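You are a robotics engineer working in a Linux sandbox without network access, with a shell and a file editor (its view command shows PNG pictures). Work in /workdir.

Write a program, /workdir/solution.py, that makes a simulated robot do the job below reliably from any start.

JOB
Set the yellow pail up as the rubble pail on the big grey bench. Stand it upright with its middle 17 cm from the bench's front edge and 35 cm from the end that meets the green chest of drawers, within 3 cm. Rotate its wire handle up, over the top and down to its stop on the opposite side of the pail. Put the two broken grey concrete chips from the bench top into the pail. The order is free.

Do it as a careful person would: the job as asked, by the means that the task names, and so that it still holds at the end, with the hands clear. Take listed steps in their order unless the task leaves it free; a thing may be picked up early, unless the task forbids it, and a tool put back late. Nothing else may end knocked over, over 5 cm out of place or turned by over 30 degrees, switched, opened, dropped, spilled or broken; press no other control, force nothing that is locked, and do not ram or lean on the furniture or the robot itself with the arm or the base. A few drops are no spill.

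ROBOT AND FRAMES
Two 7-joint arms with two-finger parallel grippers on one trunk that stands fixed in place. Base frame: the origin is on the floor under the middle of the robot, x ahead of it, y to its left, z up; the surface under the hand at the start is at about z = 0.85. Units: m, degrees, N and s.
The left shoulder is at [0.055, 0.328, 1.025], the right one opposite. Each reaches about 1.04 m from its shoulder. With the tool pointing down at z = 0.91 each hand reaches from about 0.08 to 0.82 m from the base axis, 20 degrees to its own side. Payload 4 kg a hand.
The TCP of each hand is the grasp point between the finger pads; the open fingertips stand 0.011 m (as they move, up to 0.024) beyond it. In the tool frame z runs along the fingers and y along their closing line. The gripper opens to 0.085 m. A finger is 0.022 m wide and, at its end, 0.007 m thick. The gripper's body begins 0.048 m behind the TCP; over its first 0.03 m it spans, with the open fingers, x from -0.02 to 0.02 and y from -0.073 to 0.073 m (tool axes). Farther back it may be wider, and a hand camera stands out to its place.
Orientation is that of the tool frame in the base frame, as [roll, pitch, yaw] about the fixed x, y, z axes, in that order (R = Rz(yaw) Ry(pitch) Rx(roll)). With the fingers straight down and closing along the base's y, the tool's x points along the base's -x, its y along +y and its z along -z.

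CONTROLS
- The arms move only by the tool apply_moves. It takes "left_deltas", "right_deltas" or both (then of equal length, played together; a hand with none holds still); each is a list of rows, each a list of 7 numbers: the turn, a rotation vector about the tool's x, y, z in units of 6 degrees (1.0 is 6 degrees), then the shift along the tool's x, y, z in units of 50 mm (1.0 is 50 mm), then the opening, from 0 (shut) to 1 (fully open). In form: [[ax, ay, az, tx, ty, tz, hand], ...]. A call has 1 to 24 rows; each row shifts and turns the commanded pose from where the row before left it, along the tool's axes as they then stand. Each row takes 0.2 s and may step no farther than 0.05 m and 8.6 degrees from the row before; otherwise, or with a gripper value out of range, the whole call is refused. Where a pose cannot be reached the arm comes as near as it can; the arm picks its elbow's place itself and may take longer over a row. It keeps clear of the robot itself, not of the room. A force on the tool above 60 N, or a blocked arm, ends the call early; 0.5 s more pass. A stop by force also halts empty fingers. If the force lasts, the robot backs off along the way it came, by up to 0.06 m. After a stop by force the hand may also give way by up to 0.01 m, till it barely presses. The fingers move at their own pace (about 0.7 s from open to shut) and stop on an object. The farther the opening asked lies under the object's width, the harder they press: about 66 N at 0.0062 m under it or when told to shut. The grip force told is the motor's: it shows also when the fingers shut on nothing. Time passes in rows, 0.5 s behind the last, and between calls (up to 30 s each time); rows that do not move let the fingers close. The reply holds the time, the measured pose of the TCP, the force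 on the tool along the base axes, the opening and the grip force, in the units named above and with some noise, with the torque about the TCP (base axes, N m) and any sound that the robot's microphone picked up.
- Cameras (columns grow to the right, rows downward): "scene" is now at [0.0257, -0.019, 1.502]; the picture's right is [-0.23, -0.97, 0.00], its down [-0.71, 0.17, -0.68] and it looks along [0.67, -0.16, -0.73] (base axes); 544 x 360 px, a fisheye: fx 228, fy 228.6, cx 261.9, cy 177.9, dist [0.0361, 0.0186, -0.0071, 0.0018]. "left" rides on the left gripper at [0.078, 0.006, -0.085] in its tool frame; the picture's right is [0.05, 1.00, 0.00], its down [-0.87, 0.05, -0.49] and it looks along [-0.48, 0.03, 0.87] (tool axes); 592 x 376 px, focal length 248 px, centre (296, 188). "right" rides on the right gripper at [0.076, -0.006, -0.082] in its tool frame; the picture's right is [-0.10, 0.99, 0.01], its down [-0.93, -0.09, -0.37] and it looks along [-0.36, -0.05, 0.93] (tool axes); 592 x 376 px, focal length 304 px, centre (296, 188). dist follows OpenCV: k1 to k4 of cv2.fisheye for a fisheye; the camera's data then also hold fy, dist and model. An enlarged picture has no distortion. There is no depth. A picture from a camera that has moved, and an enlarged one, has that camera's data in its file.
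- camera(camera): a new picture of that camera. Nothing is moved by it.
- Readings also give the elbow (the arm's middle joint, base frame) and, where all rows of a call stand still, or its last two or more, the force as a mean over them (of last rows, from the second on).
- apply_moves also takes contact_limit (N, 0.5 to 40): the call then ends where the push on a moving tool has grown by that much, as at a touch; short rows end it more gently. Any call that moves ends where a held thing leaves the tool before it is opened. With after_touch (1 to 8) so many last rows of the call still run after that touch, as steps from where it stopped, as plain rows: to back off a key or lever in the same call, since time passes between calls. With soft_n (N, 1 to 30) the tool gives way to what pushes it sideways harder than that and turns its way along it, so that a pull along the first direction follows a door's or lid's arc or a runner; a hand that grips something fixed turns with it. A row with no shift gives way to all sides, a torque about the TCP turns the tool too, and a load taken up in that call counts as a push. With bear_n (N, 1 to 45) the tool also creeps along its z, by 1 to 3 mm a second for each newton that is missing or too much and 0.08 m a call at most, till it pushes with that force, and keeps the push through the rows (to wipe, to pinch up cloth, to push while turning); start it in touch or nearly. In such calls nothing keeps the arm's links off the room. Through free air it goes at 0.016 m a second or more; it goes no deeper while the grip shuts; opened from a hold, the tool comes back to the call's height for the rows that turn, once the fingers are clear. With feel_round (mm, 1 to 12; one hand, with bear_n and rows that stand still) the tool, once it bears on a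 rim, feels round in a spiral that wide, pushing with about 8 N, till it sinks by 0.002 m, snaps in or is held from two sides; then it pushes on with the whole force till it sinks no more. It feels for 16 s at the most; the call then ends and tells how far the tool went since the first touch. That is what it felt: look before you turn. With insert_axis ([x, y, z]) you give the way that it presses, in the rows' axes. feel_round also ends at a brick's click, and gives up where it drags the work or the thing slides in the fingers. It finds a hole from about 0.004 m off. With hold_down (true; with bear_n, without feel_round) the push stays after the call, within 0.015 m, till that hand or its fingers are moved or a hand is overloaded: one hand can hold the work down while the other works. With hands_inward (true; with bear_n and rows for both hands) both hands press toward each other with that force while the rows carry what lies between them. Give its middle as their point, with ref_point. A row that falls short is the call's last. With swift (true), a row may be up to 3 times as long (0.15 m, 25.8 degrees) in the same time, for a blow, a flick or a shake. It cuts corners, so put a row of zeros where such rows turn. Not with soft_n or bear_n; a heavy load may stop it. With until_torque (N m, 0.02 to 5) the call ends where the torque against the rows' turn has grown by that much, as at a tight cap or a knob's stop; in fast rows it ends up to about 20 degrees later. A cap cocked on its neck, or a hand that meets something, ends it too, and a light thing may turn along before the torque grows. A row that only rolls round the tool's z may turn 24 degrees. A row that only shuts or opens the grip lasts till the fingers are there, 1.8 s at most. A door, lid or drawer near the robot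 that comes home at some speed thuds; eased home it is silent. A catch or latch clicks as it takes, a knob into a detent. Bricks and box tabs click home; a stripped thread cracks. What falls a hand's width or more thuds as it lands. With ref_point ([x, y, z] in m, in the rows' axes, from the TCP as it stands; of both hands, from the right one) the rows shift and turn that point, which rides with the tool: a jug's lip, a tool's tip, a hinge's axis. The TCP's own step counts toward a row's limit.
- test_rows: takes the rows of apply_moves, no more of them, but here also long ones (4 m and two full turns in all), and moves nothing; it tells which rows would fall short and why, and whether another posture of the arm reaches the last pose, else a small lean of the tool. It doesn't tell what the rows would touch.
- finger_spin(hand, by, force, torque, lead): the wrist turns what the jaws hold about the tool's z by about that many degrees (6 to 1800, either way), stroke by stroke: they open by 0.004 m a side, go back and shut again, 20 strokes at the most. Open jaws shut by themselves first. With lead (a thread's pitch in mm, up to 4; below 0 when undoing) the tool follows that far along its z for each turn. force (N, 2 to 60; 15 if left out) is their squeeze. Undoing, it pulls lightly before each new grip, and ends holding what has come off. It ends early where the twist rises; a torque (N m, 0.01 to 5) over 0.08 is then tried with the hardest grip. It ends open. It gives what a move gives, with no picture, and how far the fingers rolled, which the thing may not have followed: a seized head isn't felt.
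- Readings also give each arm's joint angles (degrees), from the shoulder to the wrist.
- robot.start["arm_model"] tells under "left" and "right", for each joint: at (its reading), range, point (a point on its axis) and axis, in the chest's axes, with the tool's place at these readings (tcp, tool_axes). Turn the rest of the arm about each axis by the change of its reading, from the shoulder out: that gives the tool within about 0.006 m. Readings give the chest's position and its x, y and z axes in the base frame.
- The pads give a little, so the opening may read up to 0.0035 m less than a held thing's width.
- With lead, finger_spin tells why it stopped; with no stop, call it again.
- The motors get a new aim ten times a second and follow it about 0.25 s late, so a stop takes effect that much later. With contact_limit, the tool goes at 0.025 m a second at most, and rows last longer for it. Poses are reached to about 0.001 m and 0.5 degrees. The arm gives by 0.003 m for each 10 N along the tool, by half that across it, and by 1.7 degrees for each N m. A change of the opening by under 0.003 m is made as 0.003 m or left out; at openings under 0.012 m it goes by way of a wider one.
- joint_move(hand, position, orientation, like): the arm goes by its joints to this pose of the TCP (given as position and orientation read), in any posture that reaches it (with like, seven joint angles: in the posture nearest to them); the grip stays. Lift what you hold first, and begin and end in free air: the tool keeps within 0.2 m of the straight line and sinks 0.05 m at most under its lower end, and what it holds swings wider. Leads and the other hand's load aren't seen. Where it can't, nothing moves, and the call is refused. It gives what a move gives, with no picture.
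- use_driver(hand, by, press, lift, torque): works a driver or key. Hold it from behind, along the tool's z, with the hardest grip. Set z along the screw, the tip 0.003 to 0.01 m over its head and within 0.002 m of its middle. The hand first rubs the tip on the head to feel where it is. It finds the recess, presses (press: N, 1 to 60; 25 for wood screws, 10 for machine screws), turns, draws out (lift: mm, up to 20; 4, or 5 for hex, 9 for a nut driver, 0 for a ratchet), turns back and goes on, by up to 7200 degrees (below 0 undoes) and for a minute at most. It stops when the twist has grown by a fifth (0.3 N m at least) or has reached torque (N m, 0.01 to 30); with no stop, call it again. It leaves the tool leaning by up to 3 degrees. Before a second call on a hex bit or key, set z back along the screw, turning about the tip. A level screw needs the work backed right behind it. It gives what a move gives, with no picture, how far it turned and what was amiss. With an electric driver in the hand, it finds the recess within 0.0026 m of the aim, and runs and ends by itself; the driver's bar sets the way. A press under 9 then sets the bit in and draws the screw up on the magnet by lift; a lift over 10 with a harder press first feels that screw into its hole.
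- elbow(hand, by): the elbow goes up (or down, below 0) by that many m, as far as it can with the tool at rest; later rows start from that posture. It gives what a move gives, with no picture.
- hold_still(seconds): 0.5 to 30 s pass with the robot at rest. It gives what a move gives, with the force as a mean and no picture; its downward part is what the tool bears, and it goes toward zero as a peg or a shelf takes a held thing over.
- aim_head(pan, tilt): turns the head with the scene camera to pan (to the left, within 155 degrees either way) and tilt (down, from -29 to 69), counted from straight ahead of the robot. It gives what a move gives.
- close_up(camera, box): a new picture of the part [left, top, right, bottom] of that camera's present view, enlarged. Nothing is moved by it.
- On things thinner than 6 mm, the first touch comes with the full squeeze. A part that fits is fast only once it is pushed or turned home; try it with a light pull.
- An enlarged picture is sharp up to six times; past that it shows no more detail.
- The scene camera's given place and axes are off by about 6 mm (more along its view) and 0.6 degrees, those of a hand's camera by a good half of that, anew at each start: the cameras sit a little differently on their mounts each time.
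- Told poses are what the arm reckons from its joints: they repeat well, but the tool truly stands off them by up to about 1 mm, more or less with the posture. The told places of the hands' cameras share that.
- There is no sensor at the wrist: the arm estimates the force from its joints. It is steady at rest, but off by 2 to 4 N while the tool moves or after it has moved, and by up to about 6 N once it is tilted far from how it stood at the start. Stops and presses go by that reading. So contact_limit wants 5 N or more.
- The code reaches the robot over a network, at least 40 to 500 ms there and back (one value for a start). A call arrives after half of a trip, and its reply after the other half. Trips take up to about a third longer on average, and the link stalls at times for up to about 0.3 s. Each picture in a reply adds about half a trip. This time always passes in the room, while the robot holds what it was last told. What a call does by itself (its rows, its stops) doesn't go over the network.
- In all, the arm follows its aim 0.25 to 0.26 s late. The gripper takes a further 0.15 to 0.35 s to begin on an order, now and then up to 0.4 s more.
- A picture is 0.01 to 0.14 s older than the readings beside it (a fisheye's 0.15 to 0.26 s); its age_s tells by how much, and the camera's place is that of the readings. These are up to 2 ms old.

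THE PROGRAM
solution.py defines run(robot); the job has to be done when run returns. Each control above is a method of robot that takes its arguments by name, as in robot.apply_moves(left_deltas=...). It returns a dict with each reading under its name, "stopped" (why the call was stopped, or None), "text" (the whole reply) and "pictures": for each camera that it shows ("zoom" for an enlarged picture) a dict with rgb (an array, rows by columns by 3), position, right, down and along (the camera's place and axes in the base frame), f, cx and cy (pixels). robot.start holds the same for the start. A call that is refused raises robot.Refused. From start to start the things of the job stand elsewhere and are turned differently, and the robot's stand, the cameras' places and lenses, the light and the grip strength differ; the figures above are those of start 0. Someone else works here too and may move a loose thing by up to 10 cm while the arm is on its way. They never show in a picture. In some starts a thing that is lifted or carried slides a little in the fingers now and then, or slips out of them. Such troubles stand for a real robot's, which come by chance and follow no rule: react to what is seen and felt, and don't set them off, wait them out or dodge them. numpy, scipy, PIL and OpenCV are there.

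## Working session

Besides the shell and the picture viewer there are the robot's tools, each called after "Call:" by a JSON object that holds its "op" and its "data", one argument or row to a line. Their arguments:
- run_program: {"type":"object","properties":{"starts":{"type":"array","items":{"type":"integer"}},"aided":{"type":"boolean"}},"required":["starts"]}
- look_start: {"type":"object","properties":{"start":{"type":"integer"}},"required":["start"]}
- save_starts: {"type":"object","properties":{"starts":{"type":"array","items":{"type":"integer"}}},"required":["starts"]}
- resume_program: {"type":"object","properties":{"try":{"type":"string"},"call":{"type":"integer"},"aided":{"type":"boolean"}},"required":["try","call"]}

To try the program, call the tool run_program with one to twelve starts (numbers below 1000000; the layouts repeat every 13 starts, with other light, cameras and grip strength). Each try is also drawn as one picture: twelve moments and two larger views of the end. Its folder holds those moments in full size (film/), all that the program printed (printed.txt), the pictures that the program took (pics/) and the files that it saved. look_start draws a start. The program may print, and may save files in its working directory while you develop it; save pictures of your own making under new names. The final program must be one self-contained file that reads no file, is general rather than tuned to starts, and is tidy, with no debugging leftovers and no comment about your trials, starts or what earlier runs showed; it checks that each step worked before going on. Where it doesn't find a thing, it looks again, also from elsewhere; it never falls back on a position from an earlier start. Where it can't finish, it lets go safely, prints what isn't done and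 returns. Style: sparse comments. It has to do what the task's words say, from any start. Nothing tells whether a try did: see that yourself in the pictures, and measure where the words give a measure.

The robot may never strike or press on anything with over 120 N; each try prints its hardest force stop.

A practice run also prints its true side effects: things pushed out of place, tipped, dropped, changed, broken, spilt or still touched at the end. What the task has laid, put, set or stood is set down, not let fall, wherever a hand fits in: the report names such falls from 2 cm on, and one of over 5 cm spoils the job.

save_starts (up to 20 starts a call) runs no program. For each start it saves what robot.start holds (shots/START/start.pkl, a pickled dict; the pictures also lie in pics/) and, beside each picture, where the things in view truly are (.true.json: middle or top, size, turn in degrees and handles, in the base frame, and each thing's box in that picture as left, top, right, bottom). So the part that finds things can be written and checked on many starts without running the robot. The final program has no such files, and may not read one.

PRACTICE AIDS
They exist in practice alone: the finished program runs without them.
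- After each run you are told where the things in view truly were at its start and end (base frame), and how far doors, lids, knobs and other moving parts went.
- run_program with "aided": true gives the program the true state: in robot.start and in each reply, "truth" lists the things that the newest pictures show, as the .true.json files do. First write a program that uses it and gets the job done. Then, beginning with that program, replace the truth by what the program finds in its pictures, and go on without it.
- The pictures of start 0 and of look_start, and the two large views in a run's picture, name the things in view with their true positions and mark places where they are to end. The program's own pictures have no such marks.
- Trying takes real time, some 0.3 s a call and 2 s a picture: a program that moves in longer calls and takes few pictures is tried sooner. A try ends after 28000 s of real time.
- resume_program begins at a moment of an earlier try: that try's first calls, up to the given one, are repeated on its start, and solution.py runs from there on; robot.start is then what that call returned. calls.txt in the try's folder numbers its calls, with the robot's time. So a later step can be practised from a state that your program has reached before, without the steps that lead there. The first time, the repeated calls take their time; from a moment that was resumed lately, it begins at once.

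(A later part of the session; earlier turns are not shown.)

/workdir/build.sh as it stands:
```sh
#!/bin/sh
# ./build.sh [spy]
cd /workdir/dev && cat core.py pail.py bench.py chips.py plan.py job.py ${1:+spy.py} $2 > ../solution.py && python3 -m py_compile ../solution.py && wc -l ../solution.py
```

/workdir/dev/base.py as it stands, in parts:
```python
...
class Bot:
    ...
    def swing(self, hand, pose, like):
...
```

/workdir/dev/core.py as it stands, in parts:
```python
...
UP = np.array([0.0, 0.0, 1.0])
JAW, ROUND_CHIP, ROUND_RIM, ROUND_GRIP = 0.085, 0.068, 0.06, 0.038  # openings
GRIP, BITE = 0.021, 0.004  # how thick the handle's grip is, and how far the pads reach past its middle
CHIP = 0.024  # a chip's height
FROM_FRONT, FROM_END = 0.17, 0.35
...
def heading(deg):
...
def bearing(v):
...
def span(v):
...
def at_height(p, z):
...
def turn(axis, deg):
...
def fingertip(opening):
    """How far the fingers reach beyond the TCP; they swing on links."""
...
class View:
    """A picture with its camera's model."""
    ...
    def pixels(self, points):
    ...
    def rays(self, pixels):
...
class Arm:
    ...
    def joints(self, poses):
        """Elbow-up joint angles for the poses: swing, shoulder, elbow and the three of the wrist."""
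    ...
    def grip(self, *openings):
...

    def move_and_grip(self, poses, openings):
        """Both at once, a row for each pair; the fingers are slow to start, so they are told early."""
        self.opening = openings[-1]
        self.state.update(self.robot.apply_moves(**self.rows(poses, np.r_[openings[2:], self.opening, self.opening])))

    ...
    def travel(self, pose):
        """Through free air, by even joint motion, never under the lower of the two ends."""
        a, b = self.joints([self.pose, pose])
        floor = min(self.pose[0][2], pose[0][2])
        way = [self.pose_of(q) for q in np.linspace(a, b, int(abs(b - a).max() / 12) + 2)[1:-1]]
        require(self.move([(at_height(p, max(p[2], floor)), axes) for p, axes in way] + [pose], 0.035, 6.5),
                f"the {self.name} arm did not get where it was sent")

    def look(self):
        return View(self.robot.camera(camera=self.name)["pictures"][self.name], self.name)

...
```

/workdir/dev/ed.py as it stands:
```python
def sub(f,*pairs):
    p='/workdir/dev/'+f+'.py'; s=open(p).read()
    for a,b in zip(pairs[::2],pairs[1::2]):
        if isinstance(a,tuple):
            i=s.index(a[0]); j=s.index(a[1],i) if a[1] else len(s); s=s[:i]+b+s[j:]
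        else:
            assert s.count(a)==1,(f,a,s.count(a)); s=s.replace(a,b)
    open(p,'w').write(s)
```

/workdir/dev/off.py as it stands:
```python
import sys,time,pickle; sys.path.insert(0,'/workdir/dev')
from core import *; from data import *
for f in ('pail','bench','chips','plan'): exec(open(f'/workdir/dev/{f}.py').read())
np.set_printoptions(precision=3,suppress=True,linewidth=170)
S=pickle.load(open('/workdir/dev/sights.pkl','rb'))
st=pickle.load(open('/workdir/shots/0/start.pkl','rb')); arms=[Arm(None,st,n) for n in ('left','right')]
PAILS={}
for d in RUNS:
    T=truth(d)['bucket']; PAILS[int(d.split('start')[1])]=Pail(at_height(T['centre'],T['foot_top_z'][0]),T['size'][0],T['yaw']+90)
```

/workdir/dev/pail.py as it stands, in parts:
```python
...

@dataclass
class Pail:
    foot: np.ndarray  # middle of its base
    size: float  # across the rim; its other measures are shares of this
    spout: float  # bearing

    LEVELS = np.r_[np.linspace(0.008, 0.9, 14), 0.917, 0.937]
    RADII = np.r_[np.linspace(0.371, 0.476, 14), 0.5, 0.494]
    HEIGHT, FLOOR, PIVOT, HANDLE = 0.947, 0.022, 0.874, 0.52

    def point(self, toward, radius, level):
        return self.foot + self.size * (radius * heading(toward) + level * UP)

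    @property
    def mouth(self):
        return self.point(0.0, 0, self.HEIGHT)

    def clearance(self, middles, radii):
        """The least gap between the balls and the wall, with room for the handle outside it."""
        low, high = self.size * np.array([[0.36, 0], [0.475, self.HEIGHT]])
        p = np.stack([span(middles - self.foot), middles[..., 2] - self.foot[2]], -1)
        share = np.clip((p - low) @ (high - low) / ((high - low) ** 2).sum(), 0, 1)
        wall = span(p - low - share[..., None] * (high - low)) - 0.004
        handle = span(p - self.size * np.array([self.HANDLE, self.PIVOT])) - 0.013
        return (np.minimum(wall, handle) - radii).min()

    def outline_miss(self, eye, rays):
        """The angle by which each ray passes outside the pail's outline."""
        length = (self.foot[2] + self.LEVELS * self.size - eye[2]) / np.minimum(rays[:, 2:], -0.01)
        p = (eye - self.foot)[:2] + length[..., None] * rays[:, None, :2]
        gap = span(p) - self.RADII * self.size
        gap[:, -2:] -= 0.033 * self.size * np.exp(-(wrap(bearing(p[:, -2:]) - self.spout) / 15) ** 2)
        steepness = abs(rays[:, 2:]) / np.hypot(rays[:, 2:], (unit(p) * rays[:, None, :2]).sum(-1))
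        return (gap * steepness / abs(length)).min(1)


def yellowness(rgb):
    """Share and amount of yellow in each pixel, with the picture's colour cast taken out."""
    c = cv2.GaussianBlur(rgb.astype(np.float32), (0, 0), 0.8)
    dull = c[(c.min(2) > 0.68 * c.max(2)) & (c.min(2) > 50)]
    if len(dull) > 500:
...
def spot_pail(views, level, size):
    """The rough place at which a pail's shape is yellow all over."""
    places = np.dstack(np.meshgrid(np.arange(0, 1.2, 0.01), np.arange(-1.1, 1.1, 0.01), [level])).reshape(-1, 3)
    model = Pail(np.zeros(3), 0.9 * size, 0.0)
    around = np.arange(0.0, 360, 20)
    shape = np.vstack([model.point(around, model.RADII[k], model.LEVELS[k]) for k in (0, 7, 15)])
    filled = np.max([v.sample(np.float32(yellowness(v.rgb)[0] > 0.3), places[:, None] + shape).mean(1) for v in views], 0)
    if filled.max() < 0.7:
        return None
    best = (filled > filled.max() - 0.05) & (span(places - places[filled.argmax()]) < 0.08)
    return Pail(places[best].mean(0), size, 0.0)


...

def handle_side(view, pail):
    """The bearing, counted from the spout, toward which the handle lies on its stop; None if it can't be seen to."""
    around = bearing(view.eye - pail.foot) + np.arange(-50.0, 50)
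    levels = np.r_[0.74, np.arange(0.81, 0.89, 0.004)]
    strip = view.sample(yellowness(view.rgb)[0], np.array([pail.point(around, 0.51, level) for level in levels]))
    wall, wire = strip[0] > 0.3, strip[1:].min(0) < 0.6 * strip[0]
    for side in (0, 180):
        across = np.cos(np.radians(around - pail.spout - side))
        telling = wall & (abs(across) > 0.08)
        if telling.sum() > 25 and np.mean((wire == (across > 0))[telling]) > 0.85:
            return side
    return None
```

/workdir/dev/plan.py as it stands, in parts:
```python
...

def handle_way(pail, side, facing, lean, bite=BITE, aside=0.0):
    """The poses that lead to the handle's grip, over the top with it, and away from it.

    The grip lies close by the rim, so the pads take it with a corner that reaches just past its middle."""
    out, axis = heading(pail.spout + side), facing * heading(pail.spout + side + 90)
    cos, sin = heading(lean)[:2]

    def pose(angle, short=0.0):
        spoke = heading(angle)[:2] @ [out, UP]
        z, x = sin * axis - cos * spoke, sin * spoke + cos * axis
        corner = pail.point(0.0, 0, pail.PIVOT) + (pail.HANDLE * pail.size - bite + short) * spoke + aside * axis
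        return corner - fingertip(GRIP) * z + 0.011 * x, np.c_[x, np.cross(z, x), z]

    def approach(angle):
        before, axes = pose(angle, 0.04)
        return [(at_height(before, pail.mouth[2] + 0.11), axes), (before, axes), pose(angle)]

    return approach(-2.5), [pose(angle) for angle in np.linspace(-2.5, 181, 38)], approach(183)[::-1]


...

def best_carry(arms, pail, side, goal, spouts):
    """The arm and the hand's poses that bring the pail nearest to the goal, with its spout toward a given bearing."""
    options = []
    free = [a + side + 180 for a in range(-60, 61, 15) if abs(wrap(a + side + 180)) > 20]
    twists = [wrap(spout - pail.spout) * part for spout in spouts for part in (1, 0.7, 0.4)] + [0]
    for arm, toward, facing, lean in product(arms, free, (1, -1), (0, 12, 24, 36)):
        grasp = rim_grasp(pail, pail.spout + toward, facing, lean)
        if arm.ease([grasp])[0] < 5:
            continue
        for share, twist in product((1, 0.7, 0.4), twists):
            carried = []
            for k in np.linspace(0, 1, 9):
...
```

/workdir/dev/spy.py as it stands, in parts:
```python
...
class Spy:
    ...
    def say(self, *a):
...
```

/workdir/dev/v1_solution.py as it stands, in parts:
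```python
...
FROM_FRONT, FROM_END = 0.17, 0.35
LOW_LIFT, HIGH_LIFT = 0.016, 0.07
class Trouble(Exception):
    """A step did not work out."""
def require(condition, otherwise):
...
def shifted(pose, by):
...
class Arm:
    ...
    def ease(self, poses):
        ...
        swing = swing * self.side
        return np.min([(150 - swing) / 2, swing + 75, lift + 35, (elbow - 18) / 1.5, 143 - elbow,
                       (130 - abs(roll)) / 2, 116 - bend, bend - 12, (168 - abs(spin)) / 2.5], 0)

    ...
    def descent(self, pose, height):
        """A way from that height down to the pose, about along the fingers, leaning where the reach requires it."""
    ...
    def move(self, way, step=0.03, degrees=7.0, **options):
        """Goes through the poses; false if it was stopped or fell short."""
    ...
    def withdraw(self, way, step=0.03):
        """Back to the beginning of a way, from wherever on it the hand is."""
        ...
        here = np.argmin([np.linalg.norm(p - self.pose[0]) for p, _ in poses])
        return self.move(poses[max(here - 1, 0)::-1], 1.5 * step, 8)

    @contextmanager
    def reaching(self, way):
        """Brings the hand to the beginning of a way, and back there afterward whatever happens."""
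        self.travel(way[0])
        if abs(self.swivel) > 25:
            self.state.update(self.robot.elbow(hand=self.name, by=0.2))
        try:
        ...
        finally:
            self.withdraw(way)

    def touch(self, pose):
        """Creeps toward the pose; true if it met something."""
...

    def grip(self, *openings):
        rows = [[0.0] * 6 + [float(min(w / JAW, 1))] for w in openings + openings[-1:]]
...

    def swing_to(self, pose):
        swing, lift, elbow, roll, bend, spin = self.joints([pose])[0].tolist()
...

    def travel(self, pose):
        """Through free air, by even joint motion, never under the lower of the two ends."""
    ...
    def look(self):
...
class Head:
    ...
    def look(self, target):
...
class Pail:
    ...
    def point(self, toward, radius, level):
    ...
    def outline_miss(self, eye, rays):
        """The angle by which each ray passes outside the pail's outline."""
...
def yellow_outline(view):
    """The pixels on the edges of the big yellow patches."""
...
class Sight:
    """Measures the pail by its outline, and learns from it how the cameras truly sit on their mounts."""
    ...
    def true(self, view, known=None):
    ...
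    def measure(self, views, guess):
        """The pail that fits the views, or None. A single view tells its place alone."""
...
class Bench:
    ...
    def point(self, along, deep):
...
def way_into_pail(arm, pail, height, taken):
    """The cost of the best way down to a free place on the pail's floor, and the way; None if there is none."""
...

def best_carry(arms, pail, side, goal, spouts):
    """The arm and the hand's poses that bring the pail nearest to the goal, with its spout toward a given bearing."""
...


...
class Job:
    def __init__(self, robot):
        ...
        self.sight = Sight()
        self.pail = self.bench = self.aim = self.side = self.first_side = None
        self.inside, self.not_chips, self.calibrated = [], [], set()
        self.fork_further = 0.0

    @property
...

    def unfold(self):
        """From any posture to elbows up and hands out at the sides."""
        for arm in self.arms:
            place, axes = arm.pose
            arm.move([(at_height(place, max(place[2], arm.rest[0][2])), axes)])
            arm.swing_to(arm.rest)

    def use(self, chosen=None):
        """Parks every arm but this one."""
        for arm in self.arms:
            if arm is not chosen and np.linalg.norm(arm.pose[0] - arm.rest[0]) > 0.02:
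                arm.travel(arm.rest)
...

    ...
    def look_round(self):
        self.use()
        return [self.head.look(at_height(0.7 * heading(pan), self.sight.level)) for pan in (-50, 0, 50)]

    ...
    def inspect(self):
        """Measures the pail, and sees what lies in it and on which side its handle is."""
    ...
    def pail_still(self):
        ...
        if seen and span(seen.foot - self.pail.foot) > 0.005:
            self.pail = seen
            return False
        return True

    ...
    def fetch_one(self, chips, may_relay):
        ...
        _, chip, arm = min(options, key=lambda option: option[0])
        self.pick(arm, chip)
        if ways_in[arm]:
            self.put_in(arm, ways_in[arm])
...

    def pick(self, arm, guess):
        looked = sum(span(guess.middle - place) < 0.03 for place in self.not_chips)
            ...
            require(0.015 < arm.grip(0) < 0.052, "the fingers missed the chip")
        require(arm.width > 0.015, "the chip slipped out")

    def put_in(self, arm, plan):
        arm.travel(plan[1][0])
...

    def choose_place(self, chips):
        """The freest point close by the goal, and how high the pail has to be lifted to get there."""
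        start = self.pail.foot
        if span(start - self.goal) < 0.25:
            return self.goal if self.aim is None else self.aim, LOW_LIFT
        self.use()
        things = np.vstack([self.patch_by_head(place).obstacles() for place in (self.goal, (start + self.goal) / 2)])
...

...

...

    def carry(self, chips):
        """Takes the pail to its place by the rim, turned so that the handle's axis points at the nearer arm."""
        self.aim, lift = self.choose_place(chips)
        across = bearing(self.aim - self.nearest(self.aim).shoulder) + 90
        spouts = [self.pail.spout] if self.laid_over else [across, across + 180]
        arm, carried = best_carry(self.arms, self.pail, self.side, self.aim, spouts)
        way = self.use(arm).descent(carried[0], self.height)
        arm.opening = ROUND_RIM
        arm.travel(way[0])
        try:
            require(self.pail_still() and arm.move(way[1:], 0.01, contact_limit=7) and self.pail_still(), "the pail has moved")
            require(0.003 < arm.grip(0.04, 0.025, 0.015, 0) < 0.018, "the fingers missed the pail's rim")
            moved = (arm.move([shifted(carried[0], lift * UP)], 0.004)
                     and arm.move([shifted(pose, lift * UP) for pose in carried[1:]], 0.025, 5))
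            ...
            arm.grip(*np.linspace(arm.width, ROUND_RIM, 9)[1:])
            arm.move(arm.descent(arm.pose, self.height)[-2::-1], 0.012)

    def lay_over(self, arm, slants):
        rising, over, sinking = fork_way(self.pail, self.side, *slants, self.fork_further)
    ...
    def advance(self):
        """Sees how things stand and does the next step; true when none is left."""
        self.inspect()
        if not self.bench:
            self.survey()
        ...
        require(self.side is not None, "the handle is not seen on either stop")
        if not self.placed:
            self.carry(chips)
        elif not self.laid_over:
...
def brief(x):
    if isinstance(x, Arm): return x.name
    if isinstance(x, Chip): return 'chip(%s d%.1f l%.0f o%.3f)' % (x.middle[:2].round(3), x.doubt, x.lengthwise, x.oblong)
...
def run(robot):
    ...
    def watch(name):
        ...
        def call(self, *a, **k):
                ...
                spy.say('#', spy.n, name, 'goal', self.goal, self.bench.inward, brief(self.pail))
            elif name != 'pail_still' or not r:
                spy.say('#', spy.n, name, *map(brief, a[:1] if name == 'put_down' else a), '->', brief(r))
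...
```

```bash
cd /workdir && export OMP_NUM_THREADS=1 && cat > /tmp/u.py <<'E'
exec(open('/workdir/dev/off.py').read())
import re
sg=Sight(); sg.known=np.array(json.load(open('/workdir/runs/013_start2/sight_204.json'))['known'])
def cover(view,pail,tol=3):
    v=sg.true(view); e=yellow_outline(view); miss=abs(pail.outline_miss(v.eye,v.rays(e)))*v.focal[0]
    s=bearing(e[miss<tol]-view.pixels(pail.point(0.0,0,.6)))
    return '%d:%d'%((np.histogram(s,24,(-180,180))[0]>1).sum(),(miss<tol).sum())
d='/workdir/runs/018_start2/'; pail=None; fs=iter(sorted(glob.glob(d+'pics/*_zoom.png'))[1:])
for l in open(d+'log.txt'):
    if l.startswith('=='): pail=None; print('\n'+l.strip()[6:],end=' '); k=0
    m=re.match(r'\s+(\d+) close_up scene T \[([-\d.]+), ([-\d.]+), ([-\d.]+)\] (\S+) (\S+) (\S+)',l)
    if m:
        f=next(fs); k+=1
        if pail is None: pail=Pail(np.array([float(m[2]),float(m[3]),.8455]),.2991,float(m[5])+90)
        v=View(pic(f),'scene'); s=sg.measure([v],pail)
        print('| h%s t%s'%(m[7],m[6]),cover(v,pail),s and '%.0fmm'%(1000*span(s.foot-pail.foot)),end=' ')
        if k==1:
            G=[replace(pail,foot=pail.foot+r*heading(a)) for a,r in ((0,.1),(90,.1),(180,.1),(270,.1),(80,.015),(260,.03))]
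            print(*[cover(v,g)+('m' if (s:=sg.measure([v],g)) and span(s.foot-pail.foot)<.005 else 'x' if s else '') for g in G],end=' ')
E
python3 /tmp/u.py
```

```text
0.007 0.028 | h92.7 t0 21:224 1mm 2:15m 0:0m 5:30m 0:1m 2:15m 2:7m | h72.5 t0 22:219 2mm 
0.009 0.028 | h92.7 t0 21:222 2mm 3:18m 1:4m 5:30m 1:4m 1:17m 2:10m | h91.2 t12 8:58 None 
0.007 -0.028 | h92.7 t0 21:225 2mm 2:19m 1:3m 4:24m 1:3m 2:16m 1:4m | h72.9 t0 21:215 2mm 
0.009 -0.028 | h92.5 t0 21:223 2mm 2:20m 0:2m 4:26m 2:4m 2:10m 2:8m | h87.8 t9 8:28 30mm 
0.006 0 | h92.7 t0 21:224 2mm 2:20m 1:4m 5:25m 1:3m 2:19m 2:13m | h72.8 t0 22:224 2mm 
-0.001 0 | h92.1 t0 21:223 1mm 3:26m 1:3m 5:30m 1:5m 3:19m 3:10m | h72.9 t0 21:202 2mm 
0.008 0 | h-92.6 t0 9:121 2mm 6:22m 2:5m 3:12m 0:2m 2:5m 2:5m | h-72.7 t0 12:95 1mm 
0.003 0 | h-92.5 t0 9:119 2mm 5:13m 1:3m 3:14m 1:4m 2:6m 2:6m | h-72.6 t0 10:113 1mm 
-0.003 0 | h-92.9 t0 10:112 2mm 4:15m 1:6m 4:23 2:10 2:9m 1:4m | h-72.8 t0 9:95 2mm 
-0.001 0.028 | h92.8 t0 21:225 1mm 2:5m 1:5m 2:7m 2:5m 1:17m 2:10m | h72.9 t0 22:208 2mm 
-0.001 -0.028 | h-92.2 t0 12:133 1mm 4:12m 1:3m 2:6m 0:2m 2:6m 1:4m | h-72.8 t0 8:56 None 
-0.005 0 | h92.7 t0 21:225 1mm 3:10m 1:3m 2:5m 0:2m 1:16m 3:14m | h92.7 t0 21:230 1mm 
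```

```bash
cd /workdir && export OMP_NUM_THREADS=1
python3 - <<'E'
exec(open('/workdir/dev/ed.py').read())
sub('plan', ('def handle_way', 'def best_carry'), '''@dataclass
class Swing:
    """Poses of a hand that holds the handle's grip. Angles count from the level on the side where it lay."""
    arm: Arm
    pail: Pail
    side: float
    lean: float  # of the fingers along the handle's axis
    bite: float  # how far the pads' corner reaches past the grip's middle; it has to clear the rim

    FIRST, LAST = -2.5, 181.5

    @property
    def out(self):
        return heading(self.pail.spout + self.side)

    @property
    def pivot(self):
        return self.pail.point(0.0, 0, Pail.PIVOT)

    def pose(self, angle, short=0.0):
        spoke, axis = heading(angle)[:2] @ [self.out, UP], np.cross(self.out, UP)
        axis *= np.sign(axis @ (self.pivot - self.arm.shoulder))
        cos, sin = heading(self.lean)[:2]
        z, x = sin * axis - cos * spoke, sin * spoke + cos * axis
        corner = self.pivot + (Pail.HANDLE * self.pail.size - self.bite + short) * spoke
        return corner - fingertip(0.02) * z + 0.011 * x, np.c_[x, np.cross(z, x), z]

    def approach(self, angle):
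        before = self.pose(angle, 0.04)
        above = at_height(before[0], max(before[0][2], self.pail.mouth[2] + 0.11))
        return [(above, self.pose(np.clip(angle, 20, 160))[1]), before, self.pose(angle)]

    def arc(self, first, last):
        return [self.pose(angle) for angle in np.linspace(first, last, round(abs(last - first) / 5) + 1)]

    def angle_reached(self):
        hand = self.arm.pose[0] - self.pivot
        return 90 - np.degrees(np.arctan2(hand @ self.out, hand[2]))

    def ease(self):
        return self.arm.ease(self.approach(self.FIRST) + self.arc(self.FIRST, self.LAST) + self.approach(self.LAST)).min()


def best_swing(arms, pail, side, bite):
    swings = [Swing(arm, pail, side, lean, bite) for arm, lean in product(arms, range(36, 57, 4))]
    return max(swings, key=lambda swing: swing.ease() - swing.lean / 6)


''')
sub('core', "GRIP, BITE = 0.021, 0.004  # how thick the handle's grip is, and how far the pads reach past its middle\n", "")
sub('pail', "    HEIGHT, FLOOR, PIVOT, HANDLE = 0.947, 0.022, 0.874, 0.52\n", "    HEIGHT, FLOOR, PIVOT, HANDLE, GRIP = 0.947, 0.022, 0.874, 0.52, 0.073\n",
"    def clearance(", '''    def hull(self):
        return np.vstack([self.point(np.arange(0.0, 360, 20), self.RADII[k], self.LEVELS[k]) for k in (0, 7, 13)])

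    def clearance(''',
('    model = Pail(np.zeros(3), 0.9', '    filled = '), "    shape = Pail(np.zeros(3), 0.92 * size, 0.0).hull()\n",
"def handle_side(", '''def tipped(view, pail, raised):
    """Whether the pail looks raised on the side with that bearing rather than upright."""
    votes = np.where(yellowness(view.rgb)[0] > 0.3, 1, -1) * (view.rgb.max(2) > 45)
    edge = pail.point(raised + 180, pail.RADII[0], 0)

    def fit(tilt):
        points = edge + (pail.hull() - edge) @ turn(heading(raised + 90), tilt)
        outline = cv2.convexHull(view.pixels(points).astype(np.int32))
        return (votes * cv2.fillConvexPoly(np.zeros(votes.shape, np.uint8), outline, 1)).sum()

    return max((-3, 0, 3, 6, 9, 12), key=fit) > 3


def handle_side(''')
E
cat > /tmp/u.py <<'E'
exec(open('/workdir/dev/off.py').read().replace("exec(open(f'/workdir/dev/{f}.py').read())","exec(open(f'/workdir/dev/{f}.py').read().replace('max((-3, 0, 3, 6, 9, 12), key=fit) > 3','max(range(-6,16), key=fit)'))"))
import re
sg=Sight(); sg.known=np.array(json.load(open('/workdir/runs/013_start2/sight_204.json'))['known'])
for run in ('017','018'):
  d='/workdir/runs/%s_start2/'%run; pail=None; fs=iter(sorted(glob.glob(d+'pics/*_left.png'))); k=9
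  for l in open(d+'log.txt'):
    if l.startswith('=='): pail=None; k=0
    m=re.match(r'\s+(\d+) camera left T \[([-\d.]+), ([-\d.]+), ([-\d.]+)\] (\S+) (\S+) (\S+)',l)
    if 'camera left' in l: f=next(fs)
    if m:
        if pail is None: pail=Pail(np.array([float(m[2]),float(m[3]),.8455]),.2991,float(m[5])+90)
        k+=1
        if k!=3 or float(m[6])>30: continue
        print('h%s t%s:'%(m[7],m[6]),tipped(sg.true(View(pic(f),'left')),pail,pail.spout+180*(float(m[7])>0)),end=' | ')
print()
for L in range(13):
    g=np.r_[GOALS[L],.85]; arm=arms[0]; b=bearing(g-arm.shoulder); t=time.time()
    sw=[best_swing(arms,Pail(g,.3,b+90+d),0,.002) for d in range(-30,31,10)]
    print(L,' '.join('%s%d:%.0f'%(s.arm.name[0],s.lean,s.ease()) for s in sw),'%.1fs'%(time.time()-t))
E
python3 /tmp/u.py
```

```text
h72.8 t0: 0 | h-72.7 t0: 1 | h77.4 t3: -3 | h-87.5 t9: -2 | h72.5 t0: 0 | h91.2 t12: -5 | h72.9 t0: 0 | h87.8 t9: -6 | h72.8 t0: 0 | h72.9 t0: 0 | h-72.7 t0: 1 | h-72.6 t0: 1 | h-72.8 t0: 1 | h72.8 t0: 1 | h-72.8 t0: 1 | h92.7 t0: 2 | 
0 l36:-12 l56:0 l40:2 l36:7 l44:10 l52:11 l36:-12 0.4s
1 l56:-8 l48:7 l48:11 l44:16 l52:17 l52:9 l56:-8 0.4s
2 l56:-6 l48:-0 l36:4 l36:9 l44:11 l52:11 l56:-7 0.4s
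3 l36:-12 l52:7 l44:13 l44:16 l48:16 l52:7 l36:-12 0.4s
4 l36:-12 l56:7 l44:9 l40:14 l52:16 l52:12 l36:-12 0.4s
5 l36:-12 l40:-5 l36:1 l36:7 l44:9 l48:6 l52:-7 0.4s
6 l36:-12 l52:7 l48:15 l44:19 l48:16 l52:7 l36:-12 0.4s
7 l56:-7 l44:-4 l36:2 l36:7 l44:10 l52:10 l56:-8 0.4s
8 l52:-7 l48:-3 l48:0 l48:3 l48:0 l48:-3 l52:-7 0.4s
9 l36:-12 l56:8 l44:10 l40:14 l52:16 l52:12 l36:-12 0.4s
10 l36:-12 l52:8 l44:13 l44:17 l48:16 l52:8 l36:-12 0.4s
11 l52:-6 l44:-2 l40:4 l36:9 l48:12 l52:8 l52:-6 0.4s
12 l36:-12 l48:0 l40:4 l36:9 l44:12 l52:12 l36:-12 0.4s
```

```bash
cd /workdir && export OMP_NUM_THREADS=1 && python3 - <<'E'
exec(open('/workdir/dev/ed.py').read())
sub('pail', "    edge = pail.point(raised + 180, pail.RADII[0], 0)\n", "    hinge = pail.point(raised + 180, pail.RADII[0], pail.PIVOT)\n", "points = edge + (pail.hull() - edge)", "points = hinge + (pail.hull() - hinge)")
E
python3 /tmp/u.py | head -1
cat > /tmp/r.py <<'E'
exec(open('/workdir/dev/off.py').read())
g=np.r_[GOALS[8],.85]; arm=arms[0]; b=bearing(g-arm.shoulder)
for size,d,lean in ((.3,0,52),(.3,10,52),(.26,0,52)):
    s=Swing(arm,Pail(g,size,b+90+d),0,lean,.002); w=s.approach(s.FIRST)+s.arc(s.FIRST,s.LAST)[6:-3:6]+s.approach(s.LAST)[::-1]
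    print(np.c_[arm.joints(w),arm.ease(w)].round().astype(int).T[[0,1,4,6]])
for n in (8,21,34,47,60):
    for f in glob.glob('/workdir/shots/%d/pics/*scene.true.json'%n):
        T=json.load(open(f)); T=T if isinstance(T,list) else T.get('things',T)
        print(n,[(t.get('top') or t.get('centre'),t.get('yaw')) for t in T if t['name'] in('main bench','bucket')])
E
python3 /tmp/r.py
```

```text
h72.8 t0: 0 | h-72.7 t0: -1 | h77.4 t3: 3 | h-87.5 t9: 8 | h72.5 t0: 0 | h91.2 t12: 12 | h72.9 t0: 0 | h87.8 t9: 9 | h72.8 t0: 0 | h72.9 t0: -1 | h-72.7 t0: -1 | h-72.6 t0: -1 | h-72.8 t0: -1 | h72.8 t0: -1 | h-72.8 t0: -1 | h92.7 t0: -3 | 
[[127 127 127 126 120  65 -28 -36 -38 -38 -38]
 [ 15  36  33   8 -15 -35 -19   4  32  35  15]
 [111 107 104 103  96  62  94 102 104 107 111]
 [  5   9  12  12  15   0  16  14  12   9   5]]
[[137 137 136 135 127  18 -24 -28 -29 -30 -30]
 [  8  32  30   1 -22 -34 -12  10  36  40  22]
 [110 104 101 102  95  66  97 104 108 110 113]
 [  6   6   7   7  11   1  19  12   8   6   3]]
[[127 127 126 125 119  64 -27 -35 -37 -38 -38]
 [ 15  39  37  10 -16 -37 -21   5  36  39  15]
 [107 103 100  98  91  54  88  97 100 103 107]
 [  9  11  12  12  15  -2  14  19  16  13   9]]
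8 [([0.599, 0.176, 0.979], 109.0)]
21 [([0.599, 0.176, 0.979], 109.0)]
34 [([0.599, 0.176, 0.979], 109.0)]
47 [([0.599, 0.176, 0.979], 109.0)]
60 [([0.599, 0.176, 0.979], 109.0)]
```

```bash
cd /workdir && export OMP_NUM_THREADS=1 && python3 - <<'E'
exec(open('/workdir/dev/ed.py').read())
sub('core', "swing + 75, lift + 35, (elbow", "swing + 75, (lift + 45) / 2, (elbow",
("    def move_and_grip(", "    def swing_to("), "",
"        return self.move(poses[max(here - 1, 0)::-1], 1.5 * step, 8)\n", "        return self.move(poses[max(here - 1, 0)::-1], 1.5 * step, 8)\n\n    def rise(self, height):\n        \"\"\"Up out of whatever is round the hand; a slip may stop it on the way.\"\"\"\n        for _ in range(3):\n            if self.pose[0][2] < height - 0.02:\n                self.move(self.descent(self.pose, height)[-2::-1], 0.012)\n",
"            self.withdraw(way)\n", "            self.withdraw(way)\n            self.rise(way[0][0][2])\n")
sub('plan', "def best_carry(", '''def best_spout(arms, pail, place):
    """How easily the handle could be laid over at that place, and the spout's bearing for it (or its opposite)."""
    spouts = [bearing(place - arm.shoulder) + 90 + more for arm in arms for more in range(-10, 11, 5)]
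    return max((np.mean([best_swing(arms, Pail(place, pail.size, spout + error), 0, 0).ease() for error in (-5, 5)]), spout)
               for spout in spouts)


def best_carry(''')
sub('job', "        self.fork_further = 0.0\n", "        self.bite = 0.0025\n",
"""            self.pail = seen
            return False""", """            self.inside = [place + seen.foot - self.pail.foot for place in self.inside]
            self.pail = seen
            return False""",
("        self.pick(arm, chip)\n", "    def pick("), '''        way_back = self.pick(arm, chip)
        try:
            if ways_in[arm]:
                self.put_in(arm)
            else:
                spot = self.bench.point(FROM_END + 0.3, FROM_FRONT) + fingertip(0.03) * UP
                self.put_down(arm, arm.descent((spot, arm.pose[1]), self.height))
        finally:
            if arm.holding:
                self.put_down(arm, way_back)
        return True

''',
("        require(arm.width > 0.015, \"the chip slipped out\")\n\n    def put_in", "    def choose_place"), '''        require(arm.holding, "the chip slipped out")
        return way

    def put_in(self, arm):
        for _ in range(3):
            plan = way_into_pail(arm, self.pail, self.height, self.inside)
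            require(plan, "the pail has moved out of reach")
            way = plan[1]
            with arm.reaching(way):
                require(arm.holding, "the chip slipped out")
                if self.pail_still() and arm.move(way[1:-1], 0.015, contact_limit=9):
                    return arm.set_down(way[-1])
        raise Trouble("the hand met something on its way into the pail")

    def put_down(self, arm, way):
        with arm.reaching(way):
            arm.move(way[1:-1], 0.015, contact_limit=9)
            arm.set_down(way[-1])

''',
("    def choose_place", "        self.use()\n        things"), '''    def choose_place(self, chips):
        """The freest point close by the goal, and how high the pail has to be lifted to get there."""
        start = self.pail.foot
        if span(start - self.goal) < 0.25:
            return self.goal if self.aim is None else self.aim, LOW_LIFT
''',
("    def carry(", "        way = self.use(arm).descent(carried"), '''    def carry(self, chips):
        """Takes the pail to its place by the rim, turned so that its handle can be laid over.

        If the arms couldn't do that there, the pail is first only turned."""
        self.aim, lift = self.choose_place(chips)
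        place, spouts = self.aim, [self.pail.spout]
        if not self.laid_over:
            there, here = (best_spout(self.arms, self.pail, p) for p in (self.aim, self.pail.foot))
            if there[0] < 2 < here[0]:
                there, place, lift = here, self.pail.foot, LOW_LIFT
            spouts = [there[1], there[1] + 180]
        arm, carried = best_carry(self.arms, self.pail, self.side, place, spouts)
''',
"            arm.move(arm.descent(arm.pose, self.height)[-2::-1], 0.012)\n", "            arm.rise(self.height)\n",
("    def lay_over(", "    @property\n    def placed"), '''    def lay_over(self, swing):
        arm = self.use(swing.arm)
        way, past_rim = swing.approach(swing.FIRST), swing.arc(swing.FIRST, 17.5)
        arm.opening = ROUND_GRIP
        arm.travel(way[0])
        try:
            for pose in way:
                require(arm.move([pose], 0.01, contact_limit=8), "the hand met something near the handle")
                require(self.pail_still(), "the pail has moved")
            if arm.grip(0.028, 0.014) < Pail.GRIP * self.pail.size - 0.0008:
                self.bite = min(self.bite + 0.002, 0.007)
                raise Trouble("the fingers did not get far enough round the handle's grip")
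            if not arm.move(past_rim, 0.01, contact_limit=9) or tipped(self.sight.true(arm.look()), self.pail, bearing(swing.out)):
                arm.withdraw(past_rim, 0.004)
                self.bite -= 0.003
                raise Trouble("the handle did not come past the rim")
            require(arm.move(swing.arc(22.5, 162.5), 0.02), "the handle did not come all the way")
            arm.move(swing.arc(162.5, swing.LAST), 0.01, contact_limit=9)
        finally:
            if arm.opening < ROUND_GRIP:
                arm.grip(0.028, ROUND_GRIP)
                way = swing.approach(swing.angle_reached())
            arm.withdraw(way, 0.008)

''',
("        if not self.placed:\n            self.carry", ""), '''        swing = best_swing(self.arms, self.pail, self.side, self.bite)
        if not self.laid_over and swing.ease() > 1 and (self.placed or best_spout(self.arms, self.pail, self.goal)[0] < 3):
            self.lay_over(swing)
        elif not (self.placed and self.laid_over):
            self.carry(chips)
        else:
            require(len(self.inside) >= 2, "a chip is not to be found within reach")
            return True
        return False

    def let_go(self):
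        """Leaves both hands open, empty and parked."""
        for arm in self.arms:
            arm.grip(max(arm.width + 0.02, ROUND_GRIP))
            arm.rise(arm.rest[0][2])
        self.use()

    def left_to_do(self):
        if not (self.pail and self.bench):
            return ["finding the pail and its place on the bench"]
        steps = {"standing the pail in its place": self.placed, "laying the handle over": self.laid_over,
                 "putting both chips into the pail": len(self.inside) >= 2}
        return [step for step, done in steps.items() if not done]


def run(robot):
    job = Job(robot)

    def attempt(step):
        try:
            return step()
        except (Trouble, robot.Refused) as trouble:
            print("Trouble:", trouble)
            return None

    attempt(job.unfold)
    troubles = 0
    for _ in range(30):
        done = attempt(job.advance)
        if done:
            print("The pail stands in its place, with its handle laid over and both chips in it.")
            return
        if done is None:
            troubles += 1
            attempt(job.unfold)
        if troubles > 12:
            break
    attempt(job.let_go)
    print("Not done:", "; ".join(job.left_to_do()) or "the last check")
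''',
("    def unfold(", "    def use("), '''    def unfold(self):
        """From any posture to elbows up and hands out at the sides."""
        for arm in self.arms:
            if not arm.parked:
                arm.rise(arm.rest[0][2])
                arm.swing_to(arm.rest)

''', "if arm is not chosen and np.linalg.norm(arm.pose[0] - arm.rest[0]) > 0.02:", "if arm is not chosen and not arm.parked:")
sub('core', "    @property\n    def swivel", '''    @property
    def holding(self):
        return self.opening == 0 and self.width > 0.015

    @property
    def parked(self):
        return np.linalg.norm(self.pose[0] - self.rest[0]) < 0.02

    @property
    def swivel''',
"    def grip(", '''    def set_down(self, pose):
        """Lowers the chip in the hand till it lands, and lets it go. An early touch is tried once more."""
        for _ in range(2):
            if self.holding and self.pose[0][2] > pose[0][2] + 0.008:
                self.touch(shifted(pose, -0.012 * UP))
        require(self.holding, "the chip slipped out")
        self.move([shifted(self.pose, 0.001 * UP)])
        self.grip(self.width + 0.008, self.width + 0.022)

    def grip(''')
E
sed -n '/def unfold/,/def use/p' dev/v1_solution.py; ./build.sh spy
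```

```text
    def unfold(self):
        """From any posture to elbows up and hands out at the sides."""
        for arm in self.arms:
            place, axes = arm.pose
            arm.move([(at_height(place, max(place[2], arm.rest[0][2])), axes)])
            arm.swing_to(arm.rest)

    def use(self, chosen=None):
1195 ../solution.py
```

```bash
cd /workdir && export OMP_NUM_THREADS=1 && python3 - <<'E'
exec(open('/workdir/dev/ed.py').read())
sub('core', ("        require(self.move([(at_height(p, max(p[2], floor))", "    def look(self):"), '''        if not self.move([(at_height(p, max(p[2], floor)), axes) for p, axes in way] + [pose], 0.035, 6.5):
            require(not self.state["stopped"], f"the {self.name} arm was stopped on its way")
            self.swing_to(pose)

''')
sub('job', ("    def unfold(", "    def use("), '''    def unfold(self):
        """From any posture to elbows up and hands out at the sides."""
        for arm in self.arms:
            place, axes = arm.pose
            arm.move([(at_height(place, max(place[2], arm.rest[0][2])), axes)])
            arm.swing_to(arm.rest)

''',
("        way_back = self.pick(arm, chip)\n", "    def pick("), '''        self.pick(arm, chip)
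        if ways_in[arm]:
            self.put_in(arm)
        else:
            spot = self.bench.point(FROM_END + 0.3, FROM_FRONT) + fingertip(0.03) * UP
            self.put_down(arm, arm.descent((spot, arm.pose[1]), self.height))
        return True

''',
("        way = plan[1]\n        arm.opening = ROUND_CHIP", "    def put_in"), '''        way = self.way_back = plan[1]
        arm.opening = ROUND_CHIP
        with arm.reaching(way):
            require(arm.move(way[1:3]) and arm.move(way[3:], 0.01, contact_limit=8), "the hand met something near the chip")
            if not 0.015 < arm.grip(0) < 0.052:
                arm.grip(ROUND_CHIP)
                raise Trouble("the fingers missed the chip")
        require(arm.holding, "the chip slipped out")

''',
"    def choose_place(", '''    def empty_hands(self):
        for arm in self.arms:
            if arm.holding:
                self.put_down(arm, self.way_back)

    def choose_place(''',
"self.side = self.first_side = None", "self.side = self.first_side = self.way_back = None",
"        self.inspect()\n        if not self.bench", "        self.empty_hands()\n        self.inspect()\n        if not self.bench",
("    def let_go(", "    def left_to_do"), "",
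("    troubles = 0\n", '    print("Not done'), '''    for _ in range(24):
        if attempt(job.advance):
            print("The pail stands in its place, with its handle laid over and both chips in it.")
            return
    attempt(job.empty_hands)
    attempt(job.use)
''', "            return None\n", "            return False\n")
sub('spy', "    if isinstance(x, Arm)", "    if isinstance(x, Swing): return 'swing(%s lean %d bite %.4f ease %.0f side %.0f)' % (x.arm.name, x.lean, x.bite, x.ease(), bearing(x.out))\n    if isinstance(x, Arm)", "elif name != 'pail_still' or not r:", "elif name == 'pick':\n                spy.say('#', spy.n, name, *map(brief, a))\n            elif name != 'pail_still' or not r:")
E
./build.sh spy; cat > sm.py <<'E'
import sys,re,glob,json,os
sys.path.insert(0,'/workdir/dev'); from data import GOALS
import numpy as np
for d in sorted(glob.glob('/workdir/runs/%s_start*'%sys.argv[1]),key=lambda d:int(d.split('start')[1])):
    n=int(d.split('start')[1]); out=[]; last=''
    for l in open(d+'/log.txt'):
        w=l.split()
        if l.startswith('!'): out.append('[!'+' '.join(w[1:])[:70]+']')
        elif l.startswith('#'):
            if w[2]=='inspect': last=l; out.append('.')
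            elif w[2]=='survey':
                g=np.array(re.search(r'goal \[(.*?)\]',l)[1].split()[:2],float); out.append('goal%s'%((g-GOALS[n%13])*1000).round().astype(int))
            elif w[2] in('pick','put_in','put_down'): out.append(w[2]+'-'+w[3][0])
            elif w[2]=='lay_over': out.append('swing(%s)'%' '.join(w[5:12:2]).rstrip(')'))
            elif w[2] in('carry','pail_still'): out.append(w[2])
    m=re.search(r'pail\(\[(.*?)\]',last); p=np.array(m[1].split()[:2],float) if m else np.zeros(2)
    print(n,' '.join(out),'| seen off true goal %.0f mm'%(1000*np.linalg.norm(p-GOALS[n%13])))
E
```

```text
1189 ../solution.py
```

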